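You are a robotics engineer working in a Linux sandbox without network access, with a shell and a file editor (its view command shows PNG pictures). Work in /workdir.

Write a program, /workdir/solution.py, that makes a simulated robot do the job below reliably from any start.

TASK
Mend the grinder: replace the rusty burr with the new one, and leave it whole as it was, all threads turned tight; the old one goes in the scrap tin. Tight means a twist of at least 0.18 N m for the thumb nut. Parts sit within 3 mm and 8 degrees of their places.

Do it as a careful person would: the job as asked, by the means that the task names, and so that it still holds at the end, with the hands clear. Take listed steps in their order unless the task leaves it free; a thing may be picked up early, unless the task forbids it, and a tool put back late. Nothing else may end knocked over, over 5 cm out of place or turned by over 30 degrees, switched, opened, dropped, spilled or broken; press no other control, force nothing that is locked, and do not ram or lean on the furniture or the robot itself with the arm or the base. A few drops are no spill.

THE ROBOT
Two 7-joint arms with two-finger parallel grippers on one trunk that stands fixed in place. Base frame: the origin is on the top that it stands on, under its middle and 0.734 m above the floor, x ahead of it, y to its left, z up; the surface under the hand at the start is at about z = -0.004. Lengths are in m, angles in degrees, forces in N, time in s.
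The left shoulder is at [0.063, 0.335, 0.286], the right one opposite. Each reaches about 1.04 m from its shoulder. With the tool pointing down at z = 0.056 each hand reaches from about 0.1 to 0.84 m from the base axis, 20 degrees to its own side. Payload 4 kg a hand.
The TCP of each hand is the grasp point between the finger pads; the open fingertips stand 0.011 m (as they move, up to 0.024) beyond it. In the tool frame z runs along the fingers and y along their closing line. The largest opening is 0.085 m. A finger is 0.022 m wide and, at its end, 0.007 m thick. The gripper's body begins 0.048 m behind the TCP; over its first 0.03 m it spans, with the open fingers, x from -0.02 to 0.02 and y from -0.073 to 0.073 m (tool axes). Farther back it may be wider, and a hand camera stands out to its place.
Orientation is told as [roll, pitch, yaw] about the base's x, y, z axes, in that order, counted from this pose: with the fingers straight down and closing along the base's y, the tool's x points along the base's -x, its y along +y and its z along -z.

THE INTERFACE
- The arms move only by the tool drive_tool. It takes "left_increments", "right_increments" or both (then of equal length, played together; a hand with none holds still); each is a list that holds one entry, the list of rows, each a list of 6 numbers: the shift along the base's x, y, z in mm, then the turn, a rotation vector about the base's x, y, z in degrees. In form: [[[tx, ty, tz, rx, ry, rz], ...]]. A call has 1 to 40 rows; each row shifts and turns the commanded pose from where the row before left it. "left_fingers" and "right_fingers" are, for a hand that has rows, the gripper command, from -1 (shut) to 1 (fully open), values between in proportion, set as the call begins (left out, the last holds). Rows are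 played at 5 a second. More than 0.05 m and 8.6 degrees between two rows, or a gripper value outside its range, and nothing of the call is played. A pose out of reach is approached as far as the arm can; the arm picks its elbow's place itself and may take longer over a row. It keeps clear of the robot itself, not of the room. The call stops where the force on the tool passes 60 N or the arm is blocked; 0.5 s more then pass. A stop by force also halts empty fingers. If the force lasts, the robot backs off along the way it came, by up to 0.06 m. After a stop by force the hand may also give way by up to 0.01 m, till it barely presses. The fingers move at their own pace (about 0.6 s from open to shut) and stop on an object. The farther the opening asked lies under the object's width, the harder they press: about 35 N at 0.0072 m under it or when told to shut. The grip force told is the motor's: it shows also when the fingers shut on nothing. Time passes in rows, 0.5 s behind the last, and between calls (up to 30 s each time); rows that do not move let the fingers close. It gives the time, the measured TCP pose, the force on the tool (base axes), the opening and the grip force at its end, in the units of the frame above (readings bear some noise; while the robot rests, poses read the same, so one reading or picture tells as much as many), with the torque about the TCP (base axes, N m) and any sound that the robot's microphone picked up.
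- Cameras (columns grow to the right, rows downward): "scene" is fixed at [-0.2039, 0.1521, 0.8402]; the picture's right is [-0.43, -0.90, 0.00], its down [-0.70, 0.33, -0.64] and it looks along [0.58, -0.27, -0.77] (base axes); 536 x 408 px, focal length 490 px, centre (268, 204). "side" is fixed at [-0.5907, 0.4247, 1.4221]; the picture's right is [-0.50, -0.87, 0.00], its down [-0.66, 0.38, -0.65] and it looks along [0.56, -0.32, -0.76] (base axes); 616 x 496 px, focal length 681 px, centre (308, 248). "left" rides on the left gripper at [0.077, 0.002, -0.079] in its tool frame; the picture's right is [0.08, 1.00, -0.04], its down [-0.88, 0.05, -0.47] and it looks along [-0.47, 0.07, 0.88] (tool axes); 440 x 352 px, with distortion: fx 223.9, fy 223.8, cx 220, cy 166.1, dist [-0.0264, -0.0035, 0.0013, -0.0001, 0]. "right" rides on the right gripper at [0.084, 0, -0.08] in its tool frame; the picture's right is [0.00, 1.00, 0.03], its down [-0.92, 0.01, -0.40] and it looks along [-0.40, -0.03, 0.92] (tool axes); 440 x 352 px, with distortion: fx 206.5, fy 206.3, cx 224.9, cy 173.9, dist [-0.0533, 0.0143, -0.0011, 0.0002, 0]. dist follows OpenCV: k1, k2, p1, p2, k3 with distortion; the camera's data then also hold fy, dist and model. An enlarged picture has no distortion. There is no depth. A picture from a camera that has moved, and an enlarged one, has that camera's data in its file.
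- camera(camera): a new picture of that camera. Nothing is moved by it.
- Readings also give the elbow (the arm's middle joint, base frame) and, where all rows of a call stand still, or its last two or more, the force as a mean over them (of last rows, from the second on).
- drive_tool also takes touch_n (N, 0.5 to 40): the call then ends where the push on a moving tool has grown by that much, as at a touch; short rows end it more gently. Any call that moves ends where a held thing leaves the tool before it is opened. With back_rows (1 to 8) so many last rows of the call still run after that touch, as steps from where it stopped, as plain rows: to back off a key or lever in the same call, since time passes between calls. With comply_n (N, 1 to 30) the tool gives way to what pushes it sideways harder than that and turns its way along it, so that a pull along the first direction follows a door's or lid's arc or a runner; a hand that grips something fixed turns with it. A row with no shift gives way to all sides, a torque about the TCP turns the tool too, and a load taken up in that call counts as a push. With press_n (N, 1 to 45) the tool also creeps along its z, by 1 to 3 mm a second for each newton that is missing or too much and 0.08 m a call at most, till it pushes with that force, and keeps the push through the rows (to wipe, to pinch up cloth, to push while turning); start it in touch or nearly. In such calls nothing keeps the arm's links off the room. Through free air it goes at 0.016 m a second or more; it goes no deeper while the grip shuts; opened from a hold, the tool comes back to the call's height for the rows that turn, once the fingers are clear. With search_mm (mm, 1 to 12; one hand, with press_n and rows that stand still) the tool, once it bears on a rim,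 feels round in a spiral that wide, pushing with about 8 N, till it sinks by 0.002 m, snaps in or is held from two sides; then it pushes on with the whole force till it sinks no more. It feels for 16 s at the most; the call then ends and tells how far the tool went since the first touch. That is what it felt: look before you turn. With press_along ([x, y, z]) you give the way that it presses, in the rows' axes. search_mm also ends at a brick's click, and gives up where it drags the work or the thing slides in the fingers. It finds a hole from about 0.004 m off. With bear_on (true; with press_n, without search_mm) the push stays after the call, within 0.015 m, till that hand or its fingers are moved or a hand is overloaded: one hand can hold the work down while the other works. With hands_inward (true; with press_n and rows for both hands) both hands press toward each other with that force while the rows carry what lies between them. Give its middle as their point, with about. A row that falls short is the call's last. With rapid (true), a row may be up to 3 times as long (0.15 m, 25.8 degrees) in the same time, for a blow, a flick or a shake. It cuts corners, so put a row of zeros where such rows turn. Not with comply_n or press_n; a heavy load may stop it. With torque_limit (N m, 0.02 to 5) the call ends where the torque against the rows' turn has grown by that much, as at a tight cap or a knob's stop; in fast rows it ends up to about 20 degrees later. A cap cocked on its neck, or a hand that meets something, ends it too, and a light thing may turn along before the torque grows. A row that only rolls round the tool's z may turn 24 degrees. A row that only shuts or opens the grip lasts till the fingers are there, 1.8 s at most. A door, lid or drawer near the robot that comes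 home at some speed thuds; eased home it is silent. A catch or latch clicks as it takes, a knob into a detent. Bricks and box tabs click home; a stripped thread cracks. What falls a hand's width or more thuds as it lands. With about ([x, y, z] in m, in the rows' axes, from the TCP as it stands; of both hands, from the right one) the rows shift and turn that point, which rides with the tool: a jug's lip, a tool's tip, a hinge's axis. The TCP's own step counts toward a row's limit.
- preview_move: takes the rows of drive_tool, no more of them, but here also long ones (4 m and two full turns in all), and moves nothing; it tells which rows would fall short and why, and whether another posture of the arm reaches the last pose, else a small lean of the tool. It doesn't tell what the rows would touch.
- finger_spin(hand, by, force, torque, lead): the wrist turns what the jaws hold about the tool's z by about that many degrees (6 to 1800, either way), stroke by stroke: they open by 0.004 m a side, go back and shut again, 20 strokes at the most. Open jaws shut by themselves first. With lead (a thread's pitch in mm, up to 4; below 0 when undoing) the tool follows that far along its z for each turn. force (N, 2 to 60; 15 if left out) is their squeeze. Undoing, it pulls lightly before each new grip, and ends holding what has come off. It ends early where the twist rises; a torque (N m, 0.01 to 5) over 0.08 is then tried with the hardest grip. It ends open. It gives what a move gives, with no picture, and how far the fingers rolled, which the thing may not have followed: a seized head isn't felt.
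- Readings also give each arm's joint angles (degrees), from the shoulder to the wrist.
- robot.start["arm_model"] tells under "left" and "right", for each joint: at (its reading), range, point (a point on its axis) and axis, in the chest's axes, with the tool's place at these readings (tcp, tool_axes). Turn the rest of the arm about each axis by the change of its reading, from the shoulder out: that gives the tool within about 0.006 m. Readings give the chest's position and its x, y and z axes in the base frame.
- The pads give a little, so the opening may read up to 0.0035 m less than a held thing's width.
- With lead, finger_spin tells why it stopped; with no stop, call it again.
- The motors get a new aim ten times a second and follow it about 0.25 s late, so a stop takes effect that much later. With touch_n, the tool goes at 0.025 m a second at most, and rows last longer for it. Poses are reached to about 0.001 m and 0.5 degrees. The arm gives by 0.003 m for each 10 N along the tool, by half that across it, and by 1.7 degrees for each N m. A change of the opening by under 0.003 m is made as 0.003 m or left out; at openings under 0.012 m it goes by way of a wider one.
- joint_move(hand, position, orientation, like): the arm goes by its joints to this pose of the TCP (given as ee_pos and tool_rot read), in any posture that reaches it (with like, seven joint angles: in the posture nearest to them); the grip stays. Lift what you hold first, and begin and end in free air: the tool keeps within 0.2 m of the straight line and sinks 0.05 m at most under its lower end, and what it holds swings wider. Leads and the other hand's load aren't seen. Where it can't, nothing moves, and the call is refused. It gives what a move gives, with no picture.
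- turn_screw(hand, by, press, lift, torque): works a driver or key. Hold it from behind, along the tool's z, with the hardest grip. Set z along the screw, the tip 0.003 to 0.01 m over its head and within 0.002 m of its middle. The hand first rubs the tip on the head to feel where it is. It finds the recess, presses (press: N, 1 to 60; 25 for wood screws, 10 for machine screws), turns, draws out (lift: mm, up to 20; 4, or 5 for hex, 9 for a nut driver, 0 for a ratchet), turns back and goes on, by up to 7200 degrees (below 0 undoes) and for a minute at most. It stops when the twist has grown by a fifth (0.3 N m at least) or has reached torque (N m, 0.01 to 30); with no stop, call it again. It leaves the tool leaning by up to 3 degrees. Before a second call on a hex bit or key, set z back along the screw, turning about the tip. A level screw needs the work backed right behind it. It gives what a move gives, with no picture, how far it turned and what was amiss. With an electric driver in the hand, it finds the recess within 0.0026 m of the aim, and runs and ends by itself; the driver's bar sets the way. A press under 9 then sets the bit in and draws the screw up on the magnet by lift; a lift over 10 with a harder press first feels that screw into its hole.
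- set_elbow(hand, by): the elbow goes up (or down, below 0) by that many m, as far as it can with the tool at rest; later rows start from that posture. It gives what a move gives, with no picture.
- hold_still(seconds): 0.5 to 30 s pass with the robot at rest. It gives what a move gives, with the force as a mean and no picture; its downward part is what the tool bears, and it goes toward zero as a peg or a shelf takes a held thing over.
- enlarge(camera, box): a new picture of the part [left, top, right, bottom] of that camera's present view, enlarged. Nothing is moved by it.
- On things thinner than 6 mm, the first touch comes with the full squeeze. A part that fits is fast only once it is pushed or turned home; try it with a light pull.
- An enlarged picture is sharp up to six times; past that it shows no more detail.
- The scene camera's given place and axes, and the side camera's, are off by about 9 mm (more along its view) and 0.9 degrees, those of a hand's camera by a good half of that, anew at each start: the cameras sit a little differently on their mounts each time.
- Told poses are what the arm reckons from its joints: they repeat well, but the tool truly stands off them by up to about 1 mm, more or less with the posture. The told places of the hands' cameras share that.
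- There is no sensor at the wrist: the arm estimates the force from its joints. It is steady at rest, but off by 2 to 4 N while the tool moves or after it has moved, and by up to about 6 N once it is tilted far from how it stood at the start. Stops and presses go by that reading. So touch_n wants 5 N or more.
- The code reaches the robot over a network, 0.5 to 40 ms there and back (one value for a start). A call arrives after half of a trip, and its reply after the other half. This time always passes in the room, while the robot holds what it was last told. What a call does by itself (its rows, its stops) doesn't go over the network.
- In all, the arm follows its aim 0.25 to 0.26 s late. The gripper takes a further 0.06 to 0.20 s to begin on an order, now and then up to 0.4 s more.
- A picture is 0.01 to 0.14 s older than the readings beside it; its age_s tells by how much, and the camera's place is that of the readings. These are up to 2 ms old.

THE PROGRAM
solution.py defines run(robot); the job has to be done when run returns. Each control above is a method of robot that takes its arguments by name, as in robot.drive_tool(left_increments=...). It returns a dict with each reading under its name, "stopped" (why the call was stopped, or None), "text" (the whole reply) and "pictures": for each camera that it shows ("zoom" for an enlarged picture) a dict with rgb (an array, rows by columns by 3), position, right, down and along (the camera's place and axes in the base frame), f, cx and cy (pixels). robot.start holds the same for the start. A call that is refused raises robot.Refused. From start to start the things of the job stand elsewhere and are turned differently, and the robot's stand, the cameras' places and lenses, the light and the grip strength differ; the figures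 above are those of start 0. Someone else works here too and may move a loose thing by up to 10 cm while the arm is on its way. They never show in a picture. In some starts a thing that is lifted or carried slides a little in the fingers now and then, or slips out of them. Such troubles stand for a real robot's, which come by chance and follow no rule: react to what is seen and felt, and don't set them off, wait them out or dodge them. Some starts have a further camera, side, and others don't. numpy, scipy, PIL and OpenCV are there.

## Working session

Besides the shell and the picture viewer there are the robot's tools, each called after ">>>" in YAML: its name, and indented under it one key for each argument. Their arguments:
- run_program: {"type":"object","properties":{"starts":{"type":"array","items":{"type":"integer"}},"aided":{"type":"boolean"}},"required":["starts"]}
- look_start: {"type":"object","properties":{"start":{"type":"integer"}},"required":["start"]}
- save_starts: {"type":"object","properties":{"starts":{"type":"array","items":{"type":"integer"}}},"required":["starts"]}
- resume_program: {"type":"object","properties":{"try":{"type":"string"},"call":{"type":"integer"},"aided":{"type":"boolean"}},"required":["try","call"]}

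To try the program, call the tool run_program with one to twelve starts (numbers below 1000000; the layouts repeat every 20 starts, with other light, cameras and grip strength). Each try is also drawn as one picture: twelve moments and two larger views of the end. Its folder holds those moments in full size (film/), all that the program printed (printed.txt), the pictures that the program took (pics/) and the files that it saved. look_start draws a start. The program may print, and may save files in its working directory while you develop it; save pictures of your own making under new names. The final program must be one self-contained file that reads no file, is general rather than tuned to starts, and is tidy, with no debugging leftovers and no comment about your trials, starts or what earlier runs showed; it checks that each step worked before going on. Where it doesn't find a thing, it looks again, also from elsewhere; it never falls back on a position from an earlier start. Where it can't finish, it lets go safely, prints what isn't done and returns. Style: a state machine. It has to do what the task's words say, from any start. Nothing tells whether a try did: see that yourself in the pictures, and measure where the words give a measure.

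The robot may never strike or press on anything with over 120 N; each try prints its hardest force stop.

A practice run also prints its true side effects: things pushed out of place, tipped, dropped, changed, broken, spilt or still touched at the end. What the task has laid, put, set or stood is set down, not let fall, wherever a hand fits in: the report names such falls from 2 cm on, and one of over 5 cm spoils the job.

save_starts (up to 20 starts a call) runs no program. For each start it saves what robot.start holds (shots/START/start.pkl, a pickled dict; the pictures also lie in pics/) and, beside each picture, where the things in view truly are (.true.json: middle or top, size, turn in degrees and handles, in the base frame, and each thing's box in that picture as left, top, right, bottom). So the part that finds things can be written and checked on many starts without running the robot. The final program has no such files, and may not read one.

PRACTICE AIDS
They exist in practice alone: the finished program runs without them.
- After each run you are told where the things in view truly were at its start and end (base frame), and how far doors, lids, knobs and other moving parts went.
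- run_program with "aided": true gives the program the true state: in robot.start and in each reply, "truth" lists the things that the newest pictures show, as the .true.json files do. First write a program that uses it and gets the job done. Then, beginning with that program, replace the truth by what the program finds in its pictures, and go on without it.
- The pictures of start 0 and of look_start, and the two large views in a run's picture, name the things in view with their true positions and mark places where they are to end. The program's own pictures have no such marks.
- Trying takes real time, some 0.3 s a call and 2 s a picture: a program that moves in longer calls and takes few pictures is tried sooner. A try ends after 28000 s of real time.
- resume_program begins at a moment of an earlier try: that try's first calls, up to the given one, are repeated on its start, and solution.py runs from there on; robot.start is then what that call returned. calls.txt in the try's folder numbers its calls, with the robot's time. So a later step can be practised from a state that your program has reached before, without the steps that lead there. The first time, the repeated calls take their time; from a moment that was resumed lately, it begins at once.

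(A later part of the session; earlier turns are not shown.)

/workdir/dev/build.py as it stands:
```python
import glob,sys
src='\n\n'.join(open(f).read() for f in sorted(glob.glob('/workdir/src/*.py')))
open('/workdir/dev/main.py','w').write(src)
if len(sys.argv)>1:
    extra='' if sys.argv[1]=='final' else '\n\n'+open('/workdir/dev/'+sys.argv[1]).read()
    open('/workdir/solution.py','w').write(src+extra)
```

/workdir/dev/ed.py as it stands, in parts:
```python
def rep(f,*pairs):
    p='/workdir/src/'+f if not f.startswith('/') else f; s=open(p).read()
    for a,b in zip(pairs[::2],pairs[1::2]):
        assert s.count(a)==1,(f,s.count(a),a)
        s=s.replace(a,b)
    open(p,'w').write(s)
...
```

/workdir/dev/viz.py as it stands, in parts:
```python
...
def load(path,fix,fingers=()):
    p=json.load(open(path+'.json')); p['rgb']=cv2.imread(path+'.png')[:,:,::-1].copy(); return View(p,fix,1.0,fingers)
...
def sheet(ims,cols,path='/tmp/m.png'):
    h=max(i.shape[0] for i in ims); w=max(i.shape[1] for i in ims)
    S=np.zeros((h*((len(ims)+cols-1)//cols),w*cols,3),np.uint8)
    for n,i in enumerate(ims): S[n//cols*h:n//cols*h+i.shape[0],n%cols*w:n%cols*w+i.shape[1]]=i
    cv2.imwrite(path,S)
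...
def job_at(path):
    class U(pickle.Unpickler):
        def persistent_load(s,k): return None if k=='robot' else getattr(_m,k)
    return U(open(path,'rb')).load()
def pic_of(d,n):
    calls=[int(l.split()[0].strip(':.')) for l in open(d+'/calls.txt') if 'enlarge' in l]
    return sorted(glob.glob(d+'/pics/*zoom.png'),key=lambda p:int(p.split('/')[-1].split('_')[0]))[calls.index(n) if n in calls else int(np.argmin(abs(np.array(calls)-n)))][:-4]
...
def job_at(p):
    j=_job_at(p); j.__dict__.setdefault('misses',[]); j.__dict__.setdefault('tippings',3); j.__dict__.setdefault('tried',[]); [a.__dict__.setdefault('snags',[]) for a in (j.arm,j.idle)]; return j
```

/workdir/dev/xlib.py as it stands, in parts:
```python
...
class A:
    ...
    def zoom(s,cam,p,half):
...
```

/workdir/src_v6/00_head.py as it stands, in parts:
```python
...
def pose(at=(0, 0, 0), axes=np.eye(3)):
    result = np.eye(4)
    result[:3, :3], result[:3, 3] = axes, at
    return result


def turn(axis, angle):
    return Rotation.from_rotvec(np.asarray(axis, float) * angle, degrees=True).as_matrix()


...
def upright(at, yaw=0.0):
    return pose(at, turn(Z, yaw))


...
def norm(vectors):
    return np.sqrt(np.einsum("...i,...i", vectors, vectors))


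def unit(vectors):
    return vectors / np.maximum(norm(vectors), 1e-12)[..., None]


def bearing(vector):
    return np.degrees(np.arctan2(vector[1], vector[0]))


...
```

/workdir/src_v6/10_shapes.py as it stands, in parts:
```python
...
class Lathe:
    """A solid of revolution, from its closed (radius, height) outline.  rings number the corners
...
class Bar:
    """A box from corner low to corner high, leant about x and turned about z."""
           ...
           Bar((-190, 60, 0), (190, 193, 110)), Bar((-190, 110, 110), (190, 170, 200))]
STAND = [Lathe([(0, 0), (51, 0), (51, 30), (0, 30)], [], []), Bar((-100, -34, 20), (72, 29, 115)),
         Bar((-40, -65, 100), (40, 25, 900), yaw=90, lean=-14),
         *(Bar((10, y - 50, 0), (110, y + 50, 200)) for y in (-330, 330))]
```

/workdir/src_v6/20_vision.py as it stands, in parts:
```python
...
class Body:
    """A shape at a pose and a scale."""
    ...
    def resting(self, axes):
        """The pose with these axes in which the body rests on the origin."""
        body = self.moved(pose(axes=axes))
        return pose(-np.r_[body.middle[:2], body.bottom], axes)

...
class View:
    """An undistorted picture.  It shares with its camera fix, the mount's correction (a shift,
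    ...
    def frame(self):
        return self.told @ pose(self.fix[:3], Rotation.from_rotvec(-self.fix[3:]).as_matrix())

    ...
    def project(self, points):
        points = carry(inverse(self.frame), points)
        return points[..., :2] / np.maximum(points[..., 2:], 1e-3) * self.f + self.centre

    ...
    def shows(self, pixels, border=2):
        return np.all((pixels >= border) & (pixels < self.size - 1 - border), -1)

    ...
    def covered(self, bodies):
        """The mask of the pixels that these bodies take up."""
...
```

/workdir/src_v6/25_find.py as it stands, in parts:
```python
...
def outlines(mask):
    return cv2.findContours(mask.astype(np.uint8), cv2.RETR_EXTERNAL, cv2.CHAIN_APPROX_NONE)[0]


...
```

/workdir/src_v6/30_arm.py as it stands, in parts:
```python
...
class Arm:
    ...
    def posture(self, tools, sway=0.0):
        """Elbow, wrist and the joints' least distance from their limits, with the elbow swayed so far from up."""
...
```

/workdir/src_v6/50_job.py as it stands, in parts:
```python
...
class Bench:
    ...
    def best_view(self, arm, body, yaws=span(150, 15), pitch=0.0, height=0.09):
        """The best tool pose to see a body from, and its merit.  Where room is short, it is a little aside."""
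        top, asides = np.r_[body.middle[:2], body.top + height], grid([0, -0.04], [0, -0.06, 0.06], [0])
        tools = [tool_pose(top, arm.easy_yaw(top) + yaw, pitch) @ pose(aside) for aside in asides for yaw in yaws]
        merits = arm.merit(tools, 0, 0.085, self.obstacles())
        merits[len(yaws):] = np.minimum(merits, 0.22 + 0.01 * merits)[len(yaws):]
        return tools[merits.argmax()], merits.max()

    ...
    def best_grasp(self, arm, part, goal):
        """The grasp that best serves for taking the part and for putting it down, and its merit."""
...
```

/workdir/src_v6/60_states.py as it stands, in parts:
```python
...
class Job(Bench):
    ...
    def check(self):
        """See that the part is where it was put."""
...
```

View /tmp/m.png

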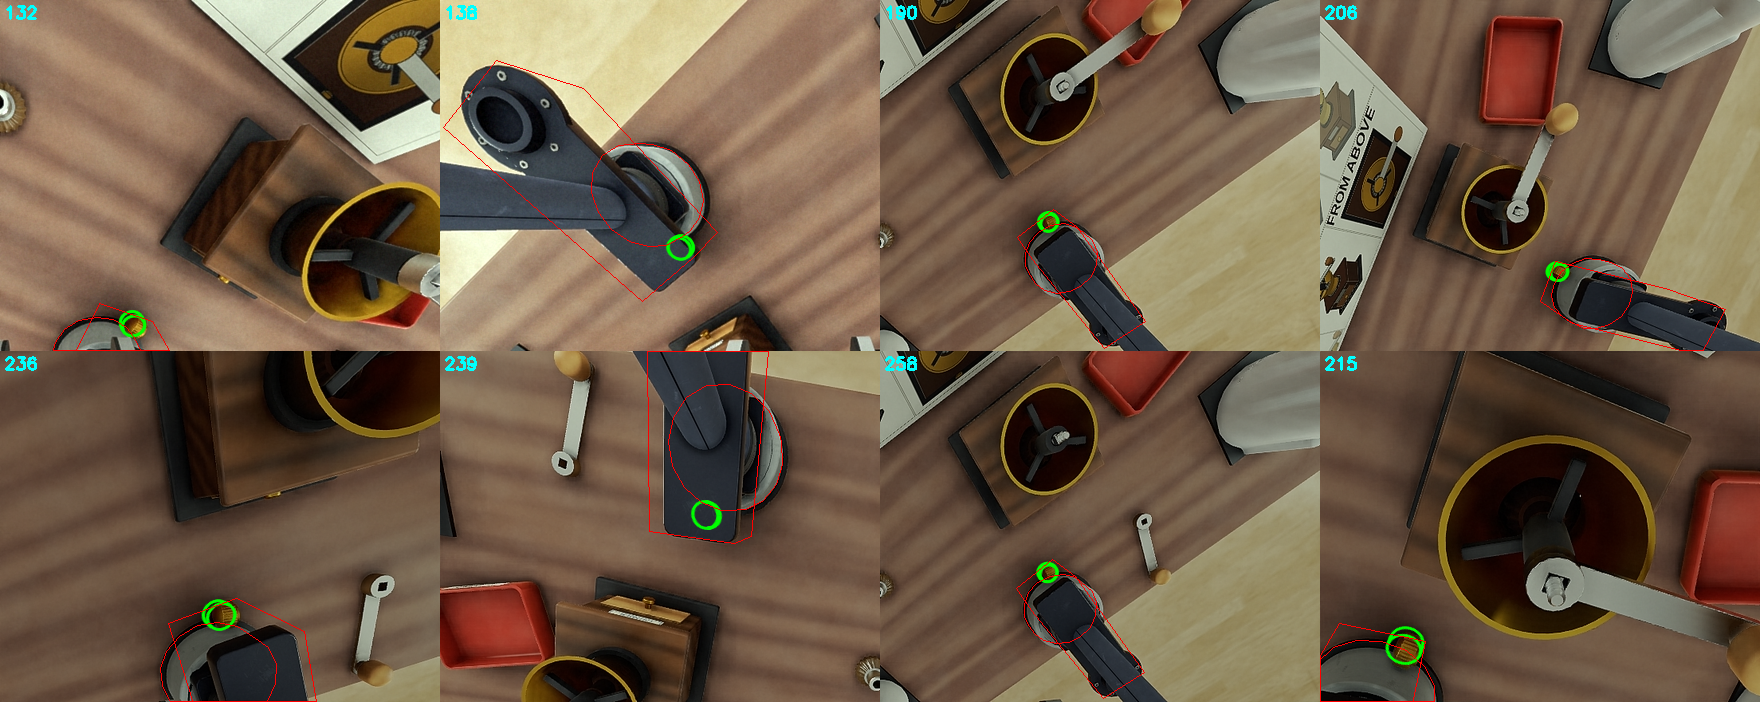

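```bash
cd /workdir/dev; for r in 016 019 021 022 023 025 026 027 028 029 030 031 032 034 037; do python slips.py $r; done 2>&1 | sed -E 's/ +/ /g; s/\[ /[/g; s/array//; s/\.//g' | cut -c1-150
```

```text
019_start0 198 hopper mount row 5 / 21 [362 126 118] -> [362 127 278] rests None
021_start0 169 new burr mount row 4 / 15 [255 103 84] -> [211 136 127] rests None
021_start0 205 hopper lift row 5 / 5 [361 127 78] -> [362 127 118] rests None
021_start0 237 crank mount row 14 / 23 [222 227 62] -> [273 131 192] rests None
021_start1 275 thumb nut screw_on row None / 1 [247 26 215] -> [247 26 215] rests None
021_start2 258 thumb nut screw_on row None / 1 [468 16 207] -> [468 16 207] rests None
021_start2 310 thumb nut screw_on row None / 1 [468 15 208] -> [468 16 208] rests None
021_start3 228 thumb nut screw_on row None / 1 [601 42 204] -> [602 43 204] rests None
021_start4 77 thumb nut set_down row 9 / 21 [439 -45 214] -> [349 -36 199] rests None
021_start5 302 thumb nut screw_on row None / 1 [56 194 201] -> [56 194 201] rests None
021_start5 379 thumb nut screw_on row None / 1 [54 193 201] -> [54 193 201] rests None
021_start5 452 thumb nut screw_on row None / 1 [55 194 201] -> [55 194 201] rests None
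021_start5 531 thumb nut screw_on row None / 1 [56 194 201] -> [56 194 201] rests None
021_start5 628 thumb nut screw_on row None / 1 [56 194 202] -> [56 194 202] rests None
021_start5 711 thumb nut screw_on row None / 1 [55 194 201] -> [55 194 201] rests None
021_start5 786 thumb nut screw_on row None / 1 [56 194 200] -> [56 194 200] rests None
021_start5 849 thumb nut screw_on row None / 1 [56 194 202] -> [55 194 202] rests None
021_start5 936 thumb nut screw_on row None / 1 [54 193 200] -> [54 193 200] rests None
021_start7 112 hopper lift row 9 / 11 [488 7 164] -> [489 8 275] rests None
021_start7 227 thumb nut screw_on row None / 1 [488 8 205] -> [488 8 205] rests None
022_start10 226 thumb nut screw_on row None / 1 [488 53 199] -> [488 54 199] rests None
022_start11 141 rusty burr lift row 5 / 11 [240 -34 134] -> [240 -34 187] rests None
022_start11 181 new burr mount row 12 / 21 [182 253 87] -> [250 109 297] rests None
022_start8 115 hopper lift row 3 / 10 [349 -224 160] -> [348 -221 187] rests None
022_start9 130 rusty burr lift row 7 / 11 [478 166 134] -> [478 166 225] rests None
022_start9 206 crank mount row 4 / 28 [521 -31 62] -> [521 -30 194] rests None
022_start9 285 thumb nut screw_on row None / 1 [484 171 212] -> [483 171 211] rests None
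025_start16 315 thumb nut screw_on row None / 1 [170 -83 198] -> [170 -83 198] rests None
025_start17 317 thumb nut screw_on row None / 1 [210 -78 211] -> [210 -78 212] rests None
025_start18 493 thumb nut screw_on row None / 1 [53 -190 192] -> [52 -190 192] rests None
025_start19 344 thumb nut screw_on row None / 1 [204 -18 207] -> [203 -18 207] rests None
025_start25 403 thumb nut screw_on row None / 1 [56 194 201] -> [56 194 201] rests None
025_start26 324 thumb nut screw_on row None / 1 [210 -26 202] -> [210 -26 202] rests None
025_start28 167 rusty burr set_down row 16 / 24 [354 -216 244] -> [641 -148 220] rests None
025_start28 374 thumb nut screw_on row None / 1 [350 -221 202] -> [351 -222 202] rests None
025_start31 308 thumb nut screw_on row None / 1 [236 -40 213] -> [236 -39 213] rests None
027_start40 333 thumb nut screw_on row None / 1 [201 -15 201] -> [201 -15 201] rests None
027_start41 315 thumb nut screw_on row None / 1 [245 26 214] -> [245 26 214] rests None
027_start42 122 thumb nut set_down row 6 / 21 [468 16 228] -> [348 60 213] rests None
027_start42 166 hopper lift row 3 / 11 [469 16 164] -> [469 16 189] rests None
027_start42 262 hopper lift row 5 / 5 [340 323 76] -> [340 323 117] rests None
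027_start43 293 thumb nut lift row 2 / 5 [423 41 18] -> [424 41 39] rests None
027_start43 332 thumb nut screw_on row None / 1 [603 43 204] -> [603 43 204] rests None
027_start44 286 thumb nut screw_on row None / 1 [438 -45 193] -> [439 -45 193] rests None
027_start45 331 crank lift row 3 / 5 [255 194 22] -> [254 194 56] rests None
027_start45 399 thumb nut screw_on row None / 1 [54 193 201] -> [55 193 201] rests None
027_start47 161 hopper lift row 4 / 11 [489 7 164] -> [488 7 201] rests None
027_start47 176 hopper lift row 4 / 11 [489 6 164] -> [489 7 200] rests None
027_start47 207 rusty burr lift row 6 / 11 [480 9 128] -> [479 9 194] rests None
027_start47 334 thumb nut screw_on row None / 1 [487 8 205] -> [487 8 205] rests None
027_start49 282 thumb nut screw_on row None / 1 [483 172 211] -> [483 172 211] rests None
027_start50 269 thumb nut screw_on row None / 1 [489 53 199] -> [489 55 199] rests None
027_start52 240 crank mount row 9 / 24 [27 -174 64] -> [71 -164 244] rests None
034_start1000 350 thumb nut screw_on row None / 1 [201 -14 201] -> [201 -14 201] rests (([202, -15, 183]), 0)
034_start1001 342 thumb nut screw_on row None / 1 [246 27 214] -> [246 26 214] rests (([247, 26, 195]), 0)
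034_start1002 277 thumb nut screw_on row None / 1 [468 17 208] -> [468 17 208] rests (([469, 16, 189]), 0)
034_start1003 219 new burr mount row 13 / 18 [471 -188 83] -> [665 4 236] rests (([664, -58, 11]), 0)
034_start1003 352 thumb nut screw_on row None / 1 [604 43 205] -> [604 44 204] rests (([603, 42, 185]), 0)
034_start110 270 thumb nut screw_on row None / 1 [489 54 199] -> [489 54 199] rests (([489, 54, 180]), 0)
034_start112 301 thumb nut screw_on row None / 1 [189 -132 206] -> [189 -132 206] rests (([188, -133, 188]), 0)
034_start113 330 thumb nut screw_on row None / 1 [263 100 207] -> [263 101 207] rests (([264, 100, 187]), 0)
034_start114 125 thumb nut set_down row 24 / 33 [557 23 223] -> [488 -100 221] rests (([506, -89, 6]), 0)
034_start114 148 crank set_down row 23 / 28 [557 23 222] -> [396 -56 208] rests (([374, -35, 12]), 0)
034_start114 168 hopper lift row 5 / 10 [556 24 163] -> [557 23 228] rests (([557, 23, 119]), 0)
034_start114 305 thumb nut screw_on row None / 1 [556 24 201] -> [557 24 201] rests (([557, 24, 182]), 0)
034_start115 226 rusty burr set_down row 8 / 8 [200 600 429] -> [264 555 400] rests None
034_start115 342 hopper set_down row 4 / 8 [352 170 104] -> [351 170 194] rests None
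034_start115 419 hopper tip_out row 5 / 8 [280 258 114] -> [256 261 162] rests None
034_start115 931 hopper tip_out row 12 / 20 [387 -242 60] -> [379 -221 102] rests None
034_start115 1132 hopper tip_out row 3 / 26 [311 220 117] -> [314 203 195] rests None
034_start116 151 crank set_down row 18 / 22 [168 -80 218] -> [69 159 167] rests (([101, 148, 6]), 74)
034_start116 473 rusty burr set_down row 19 / 38 [180 -266 293] -> [190 -184 214] rests (([102, -177, 8]), 107)
034_start118 396 thumb nut screw_on row None / 1 [52 -189 192] -> [52 -189 192] rests (([53, -188, 173]), 0)
034_start119 327 thumb nut screw_on row None / 1 [202 -21 207] -> [202 -20 208] rests (([204, -19, 188]), 0)
037_start115 156 crank set_down row 5 / 17 [229 -21 219] -> [248 41 247] rests (([263, -200, 9]), 0)
037_start115 339 crank lift row 2 / 5 [344 -182 21] -> [344 -182 47] rests (([311, -201, 9]), 0)
037_start115 393 thumb nut mount row 19 / 26 [89 138 64] -> [267 44 228] rests (([261, 73, 3]), 0)
037_start115 432 thumb nut screw_on row None / 1 [227 -22 200] -> [228 -21 200] rests (([229, -22, 181]), 0)
037_start116 311 thumb nut mount row 5 / 7 [290 55 144] -> [261 -11 183] rests (([266, 28, 6]), 90)
037_start116 376 thumb nut screw_on row None / 1 [168 -80 198] -> [169 -80 198] rests (([169, -82, 179]), 0)
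037_start2001 331 thumb nut screw_on row None / 1 [246 26 214] -> [245 26 214] rests (([247, 26, 195]), 0)
037_start2003 203 rusty burr set_down row 8 / 8 [597 38 245] -> [498 100 274] rests (([462, 115, 6]), 107)
037_start2003 227 rusty burr set_down row 5 / 8 [499 134 120] -> [517 146 118] rests (([483, 178, 11]), 0)
037_start2003 287 rusty burr set_down row 5 / 21 [431 217 292] -> [418 223 260] rests (([430, 218, 6]), 107)
037_start2003 399 thumb nut screw_on row None / 1 [604 42 204] -> [603 42 205] rests (([603, 42, 185]), 0)
037_start2006 344 thumb nut screw_on row None / 1 [211 -27 202] -> [212 -26 202] rests (([212, -26, 183]), 0)
037_start2008 276 thumb nut screw_on row None / 1 [350 -222 202] -> [350 -222 202] rests (([350, -223, 182]), 0)
037_start2010 269 thumb nut screw_on row None / 1 [489 55 199] -> [489 55 200] rests (([489, 54, 180]), 0)
037_start2012 287 thumb nut screw_on row None / 1 [188 -132 207] -> [188 -132 207] rests (([188, -133, 188]), 0)
037_start2013 324 thumb nut screw_on row None / 1 [262 101 206] -> [262 101 206] rests (([264, 100, 187]), 0)
037_start2014 273 thumb nut screw_on row None / 1 [556 25 201] -> [556 25 202] rests (([558, 24, 182]), 0)
037_start2017 323 thumb nut mount row 6 / 7 [70 142 65] -> [85 148 189] rests (([72, 143, 6]), 0)
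037_start2017 340 thumb nut lift row 4 / 5 [72 142 24] -> [71 142 66] rests (([69, 140, 6]), 0)
037_start2017 375 thumb nut screw_on row None / 1 [209 -77 212] -> [208 -77 212] rests (([210, -77, 192]), 0)
037_start2019 311 thumb nut screw_on row None / 1 [204 -18 207] -> [204 -19 207] rests (([204, -19, 188]), 0)
```

```bash
cd /workdir/dev; diff -rq ../src ../src_v6; cat ed.py; python - <<'E'
from viz import *
import json
d='/workdir/runs/039_start1017'
ps=sorted(glob.glob(d+'/pics/*zoom.png'),key=lambda p:int(p.split('/')[-1].split('_')[0]))
out=[]
for dd in sorted(glob.glob('/workdir/runs/039_*')):
  for p in glob.glob(dd+'/pics/*zoom.json'):
    j=json.load(open(p)); j['rgb']=np.zeros((352,440,3),np.uint8); v=View(j,np.zeros(6))
    P=np.array([[0.06,0,0.0],[0.06,0,0.12],[-0.05,0,0.05]])
    if v.shows(v.project(P),15).all() and ((P-v.eye)@v.frame[:3,2]).min()>0.05:
        e=v.eye-[0,0,.06]; out.append((round(np.degrees(np.arcsin(unit(e)[2]))),round(bearing(e)),round(v.f/norm(e)),p[14:-5]))
out.sort(); seen=[]
for o in out:
    if all(abs(o[0]-s[0])+abs(o[1]-s[1])>14 for s in seen): seen.append(o)
print(len(out)); [print(s) for s in seen[:14]]
pickle.dump(seen,open('/tmp/stand_views.pkl','wb'))
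E
```

```text
def rep(f,*pairs):
    p='/workdir/src/'+f if not f.startswith('/') else f; s=open(p).read()
    for a,b in zip(pairs[::2],pairs[1::2]):
        assert s.count(a)==1,(f,s.count(a),a)
        s=s.replace(a,b)
    open(p,'w').write(s)
def fn(f,name,new):
    import re
    p='/workdir/src/'+f; s=open(p).read()
    m=re.search(r'^( *)def '+name+r'\(.*?\n(?=\n+(?:\1(?:def |@|# |class )|\S)|\Z)',s,re.S|re.M); assert m,name
    s=s[:m.start()]+new.lstrip('\n')+s[m.end():] if new.strip() else s[:m.start()]+s[m.end():].lstrip('\n')
    open(p,'w').write(s)
93
(39, 15, 892, '039_start1021/pics/171_zoom')
(41, -29, 2243, '039_start1016/pics/155_zoom')
(45, -45, 1039, '039_start1012/pics/267_zoom')
(46, -4, 919, '039_start1021/pics/189_zoom')
(50, -22, 743, '039_start1012/pics/094_zoom')
(54, -11, 609, '039_start1017/pics/1123_zoom')
(54, 10, 572, '039_start1017/pics/422_zoom')
(61, -3, 636, '039_start1014/pics/058_zoom')
(64, 67, 896, '039_start1017/pics/167_zoom')
(75, 59, 1028, '039_start1017/pics/277_zoom')
```

```bash
cd /workdir/dev; cat > t_stand.py <<'E'
from viz import *
seen=pickle.load(open('/tmp/stand_views.pkl','rb'))
d='/workdir/runs/039_start1017'
paths=['/workdir/runs/'+s[3] for s in seen]+[pic_of(d,n) for n in (138,239)]
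ims=[]
for p in paths:
    v=load(p,np.zeros(6)); im=np.ascontiguousarray((255*(v.rgb[:,:,::-1]/255)**.6).astype(np.uint8))
    for s in STAND[:-2]: cv2.drawContours(im,outlines(v.covered([Body([s],pose())])),-1,(0,0,255),1)
    ims.append(im)
sheet(ims,4)
E
python t_stand.py
```

```text
(no output)
```

View /tmp/m.png

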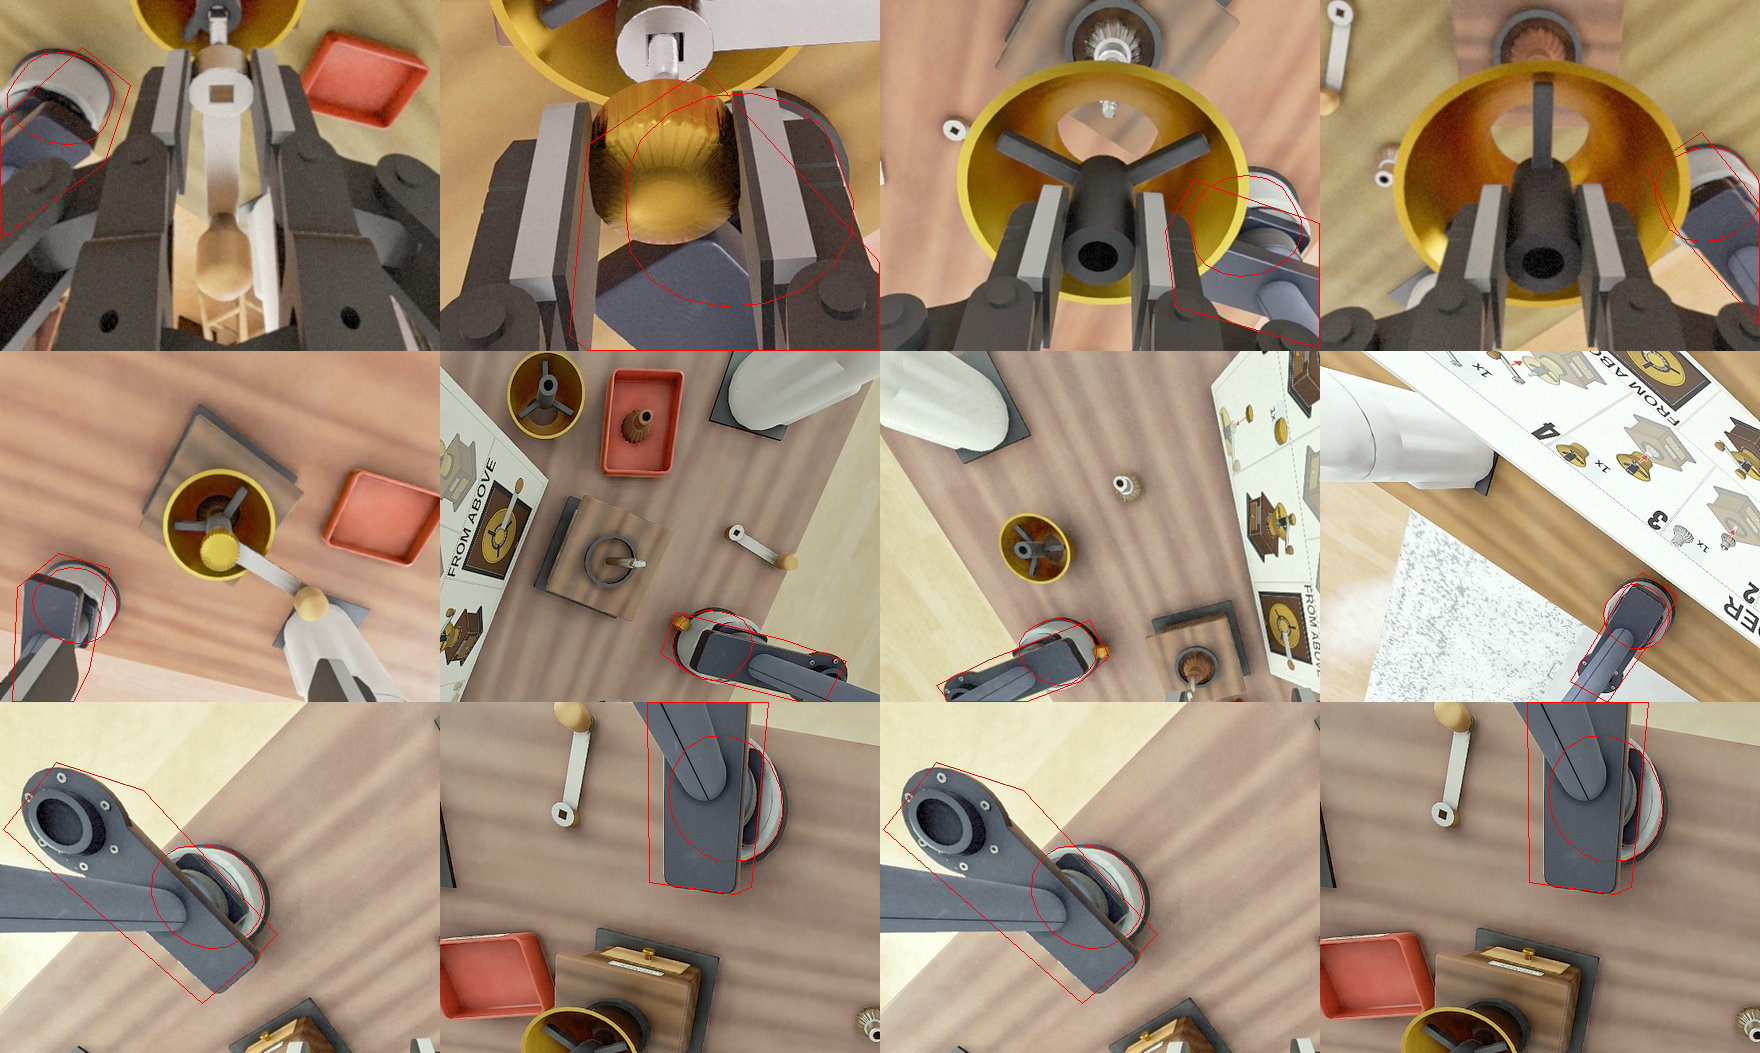

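```bash
cd /workdir/dev; python - <<'E'
from ed import rep, fn
rep('10_shapes.py','''STAND = [Lathe([(0, 0), (51, 0), (51, 30), (0, 30)], [], []), Bar((-100, -34, 20), (72, 29, 115)),
         Bar((-40, -65, 100), (40, 25, 900), yaw=90, lean=-14),''','''STAND = [Lathe([(0, 0), (51, 0), (51, 30), (0, 30)], [], []), Bar((-45, -34, 20), (36, 31, 100)),
         Bar((-100, -34, 95), (72, 29, 115)), Bar((-40, -65, 100), (40, 25, 900), yaw=90, lean=-14),''')
E
python build.py; ls ../runs/037_start2017/state | sort -n | head -24 | tr '\n' ' '; cat > t_reach.py <<'E'
from viz import *
import time
S=sorted(glob.glob('/workdir/runs/037_start2017/state/*check.pkl'))
for s in S[:3:2]:
    j=job_at(s); j.nut.place='table'
    print(s[-14:],[(p.name,p.place,p.at[:2]) for p in j.parts])
    for p in (j.crank,j.hopper):
        if p.place=='table': p.frame=upright([.35,-.35+.1*(p is j.crank),j.table])
    for ang in (-90,-60,-18,20,60,90):
        at=turn(Z,ang)@[.0625,0,j.table]
        j.nut.frame=upright(at,ang)@j.nut.resting(turn(X,90))
        out=[]
        for k in range(2):
            t=time.time(); g,m=j.best_grasp(j.arm,j.nut,'table'); T=j.nut.frame@g.tool
            out.append('%s %.4f rough %d z %s view %.2f'%(j.arm.side,m,g.rough,T[:3,2],max(j.best_view(j.arm,j.nut,pitch=p,height=h)[1] for p,h in ((20,.04),(0,.05),(20,.1),(0,.15)))))
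            j.arm.reading=dict(j.arm.reading); a=j.arm
            a.reading[a.side+'_ee_pos']=a.home[:3,3]; a.reading[a.side+'_tool_rot']=[0,0,0]; a.reading[a.side+'_elbow']=a.posture(a.home[None])[0][0]
            j.arm,j.idle=j.idle,j.arm
        print(ang,out)
E
python t_reach.py; python t_stand.py
```

```text
000_start.pkl 006_survey.pkl 048_measure.pkl 063_approach.pkl 067_grip.pkl 070_unscrew.pkl 122_lift.pkl 124_set_down.pkl 130_check.pkl 131_approach.pkl 135_grip.pkl 138_lift.pkl 140_set_down.pkl 146_check.pkl 147_approach.pkl 156_grip.pkl 159_lift.pkl 161_set_down.pkl 171_check.pkl 172_approach.pkl 207_grip.pkl 210_lift.pkl 212_set_down.pkl 223_check.pkl /130_check.pkl [('thumb nut', 'table', array([0.07, 0.14])), ('crank', 'grinder', array([ 0.21, -0.08])), ('hopper', 'grinder', array([ 0.21, -0.08])), ('rusty burr', 'grinder', array([ 0.21, -0.08])), ('new burr', 'table', array([0.21, 0.18]))]
-90 ['right 0.0000 rough 0 z [ 1.  0. -0.] view 0.22', 'left 0.0037 rough 1 z [ 0.    0.42 -0.91] view 0.23']
-60 ['right 0.0000 rough 0 z [ 0.87  0.5  -0.  ] view 0.23', 'left 0.0036 rough 1 z [-0.21  0.37 -0.91] view 0.23']
-18 ['right 0.0002 rough 1 z [-0.41 -0.09 -0.91] view 0.35', 'left 0.0004 rough 1 z [-0.09  0.41 -0.91] view 0.35']
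20 ['right 0.0021 rough 1 z [-0.4  -0.14 -0.91] view 0.34', 'left 0.0013 rough 1 z [-0.4  -0.14 -0.91] view 0.33']
60 ['right 0.0038 rough 1 z [-0.21 -0.37 -0.91] view 0.23', 'left 0.0000 rough 0 z [-0.87  0.5  -0.  ] view 0.23']
90 ['right 0.0037 rough 1 z [-0.   -0.42 -0.91] view 0.23', 'left 0.0000 rough 0 z [-1.  0. -0.] view 0.22']
/171_check.pkl [('thumb nut', 'table', array([0.07, 0.14])), ('crank', 'table', array([0.23, 0.1 ])), ('hopper', 'table', array([0.15, 0.08])), ('rusty burr', 'grinder', array([ 0.21, -0.08])), ('new burr', 'table', array([0.21, 0.18]))]
-90 ['right 0.0000 rough 0 z [ 1.  0. -0.] view 0.22', 'left 0.0037 rough 1 z [ 0.    0.42 -0.91] view 0.23']
-60 ['right 0.0000 rough 0 z [ 0.87  0.5  -0.  ] view 0.23', 'left 0.0036 rough 1 z [-0.21  0.37 -0.91] view 0.23']
-18 ['right 0.0002 rough 1 z [-0.41 -0.09 -0.91] view 0.35', 'left 0.0004 rough 1 z [-0.09  0.41 -0.91] view 0.35']
20 ['right 0.0021 rough 1 z [-0.4  -0.14 -0.91] view 0.34', 'left 0.0013 rough 1 z [-0.4  -0.14 -0.91] view 0.33']
60 ['right 0.0038 rough 1 z [-0.21 -0.37 -0.91] view 0.23', 'left 0.0000 rough 0 z [-0.87  0.5  -0.  ] view 0.23']
90 ['right 0.0037 rough 1 z [-0.   -0.42 -0.91] view 0.23', 'left 0.0000 rough 0 z [-1.  0. -0.] view 0.22']
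```

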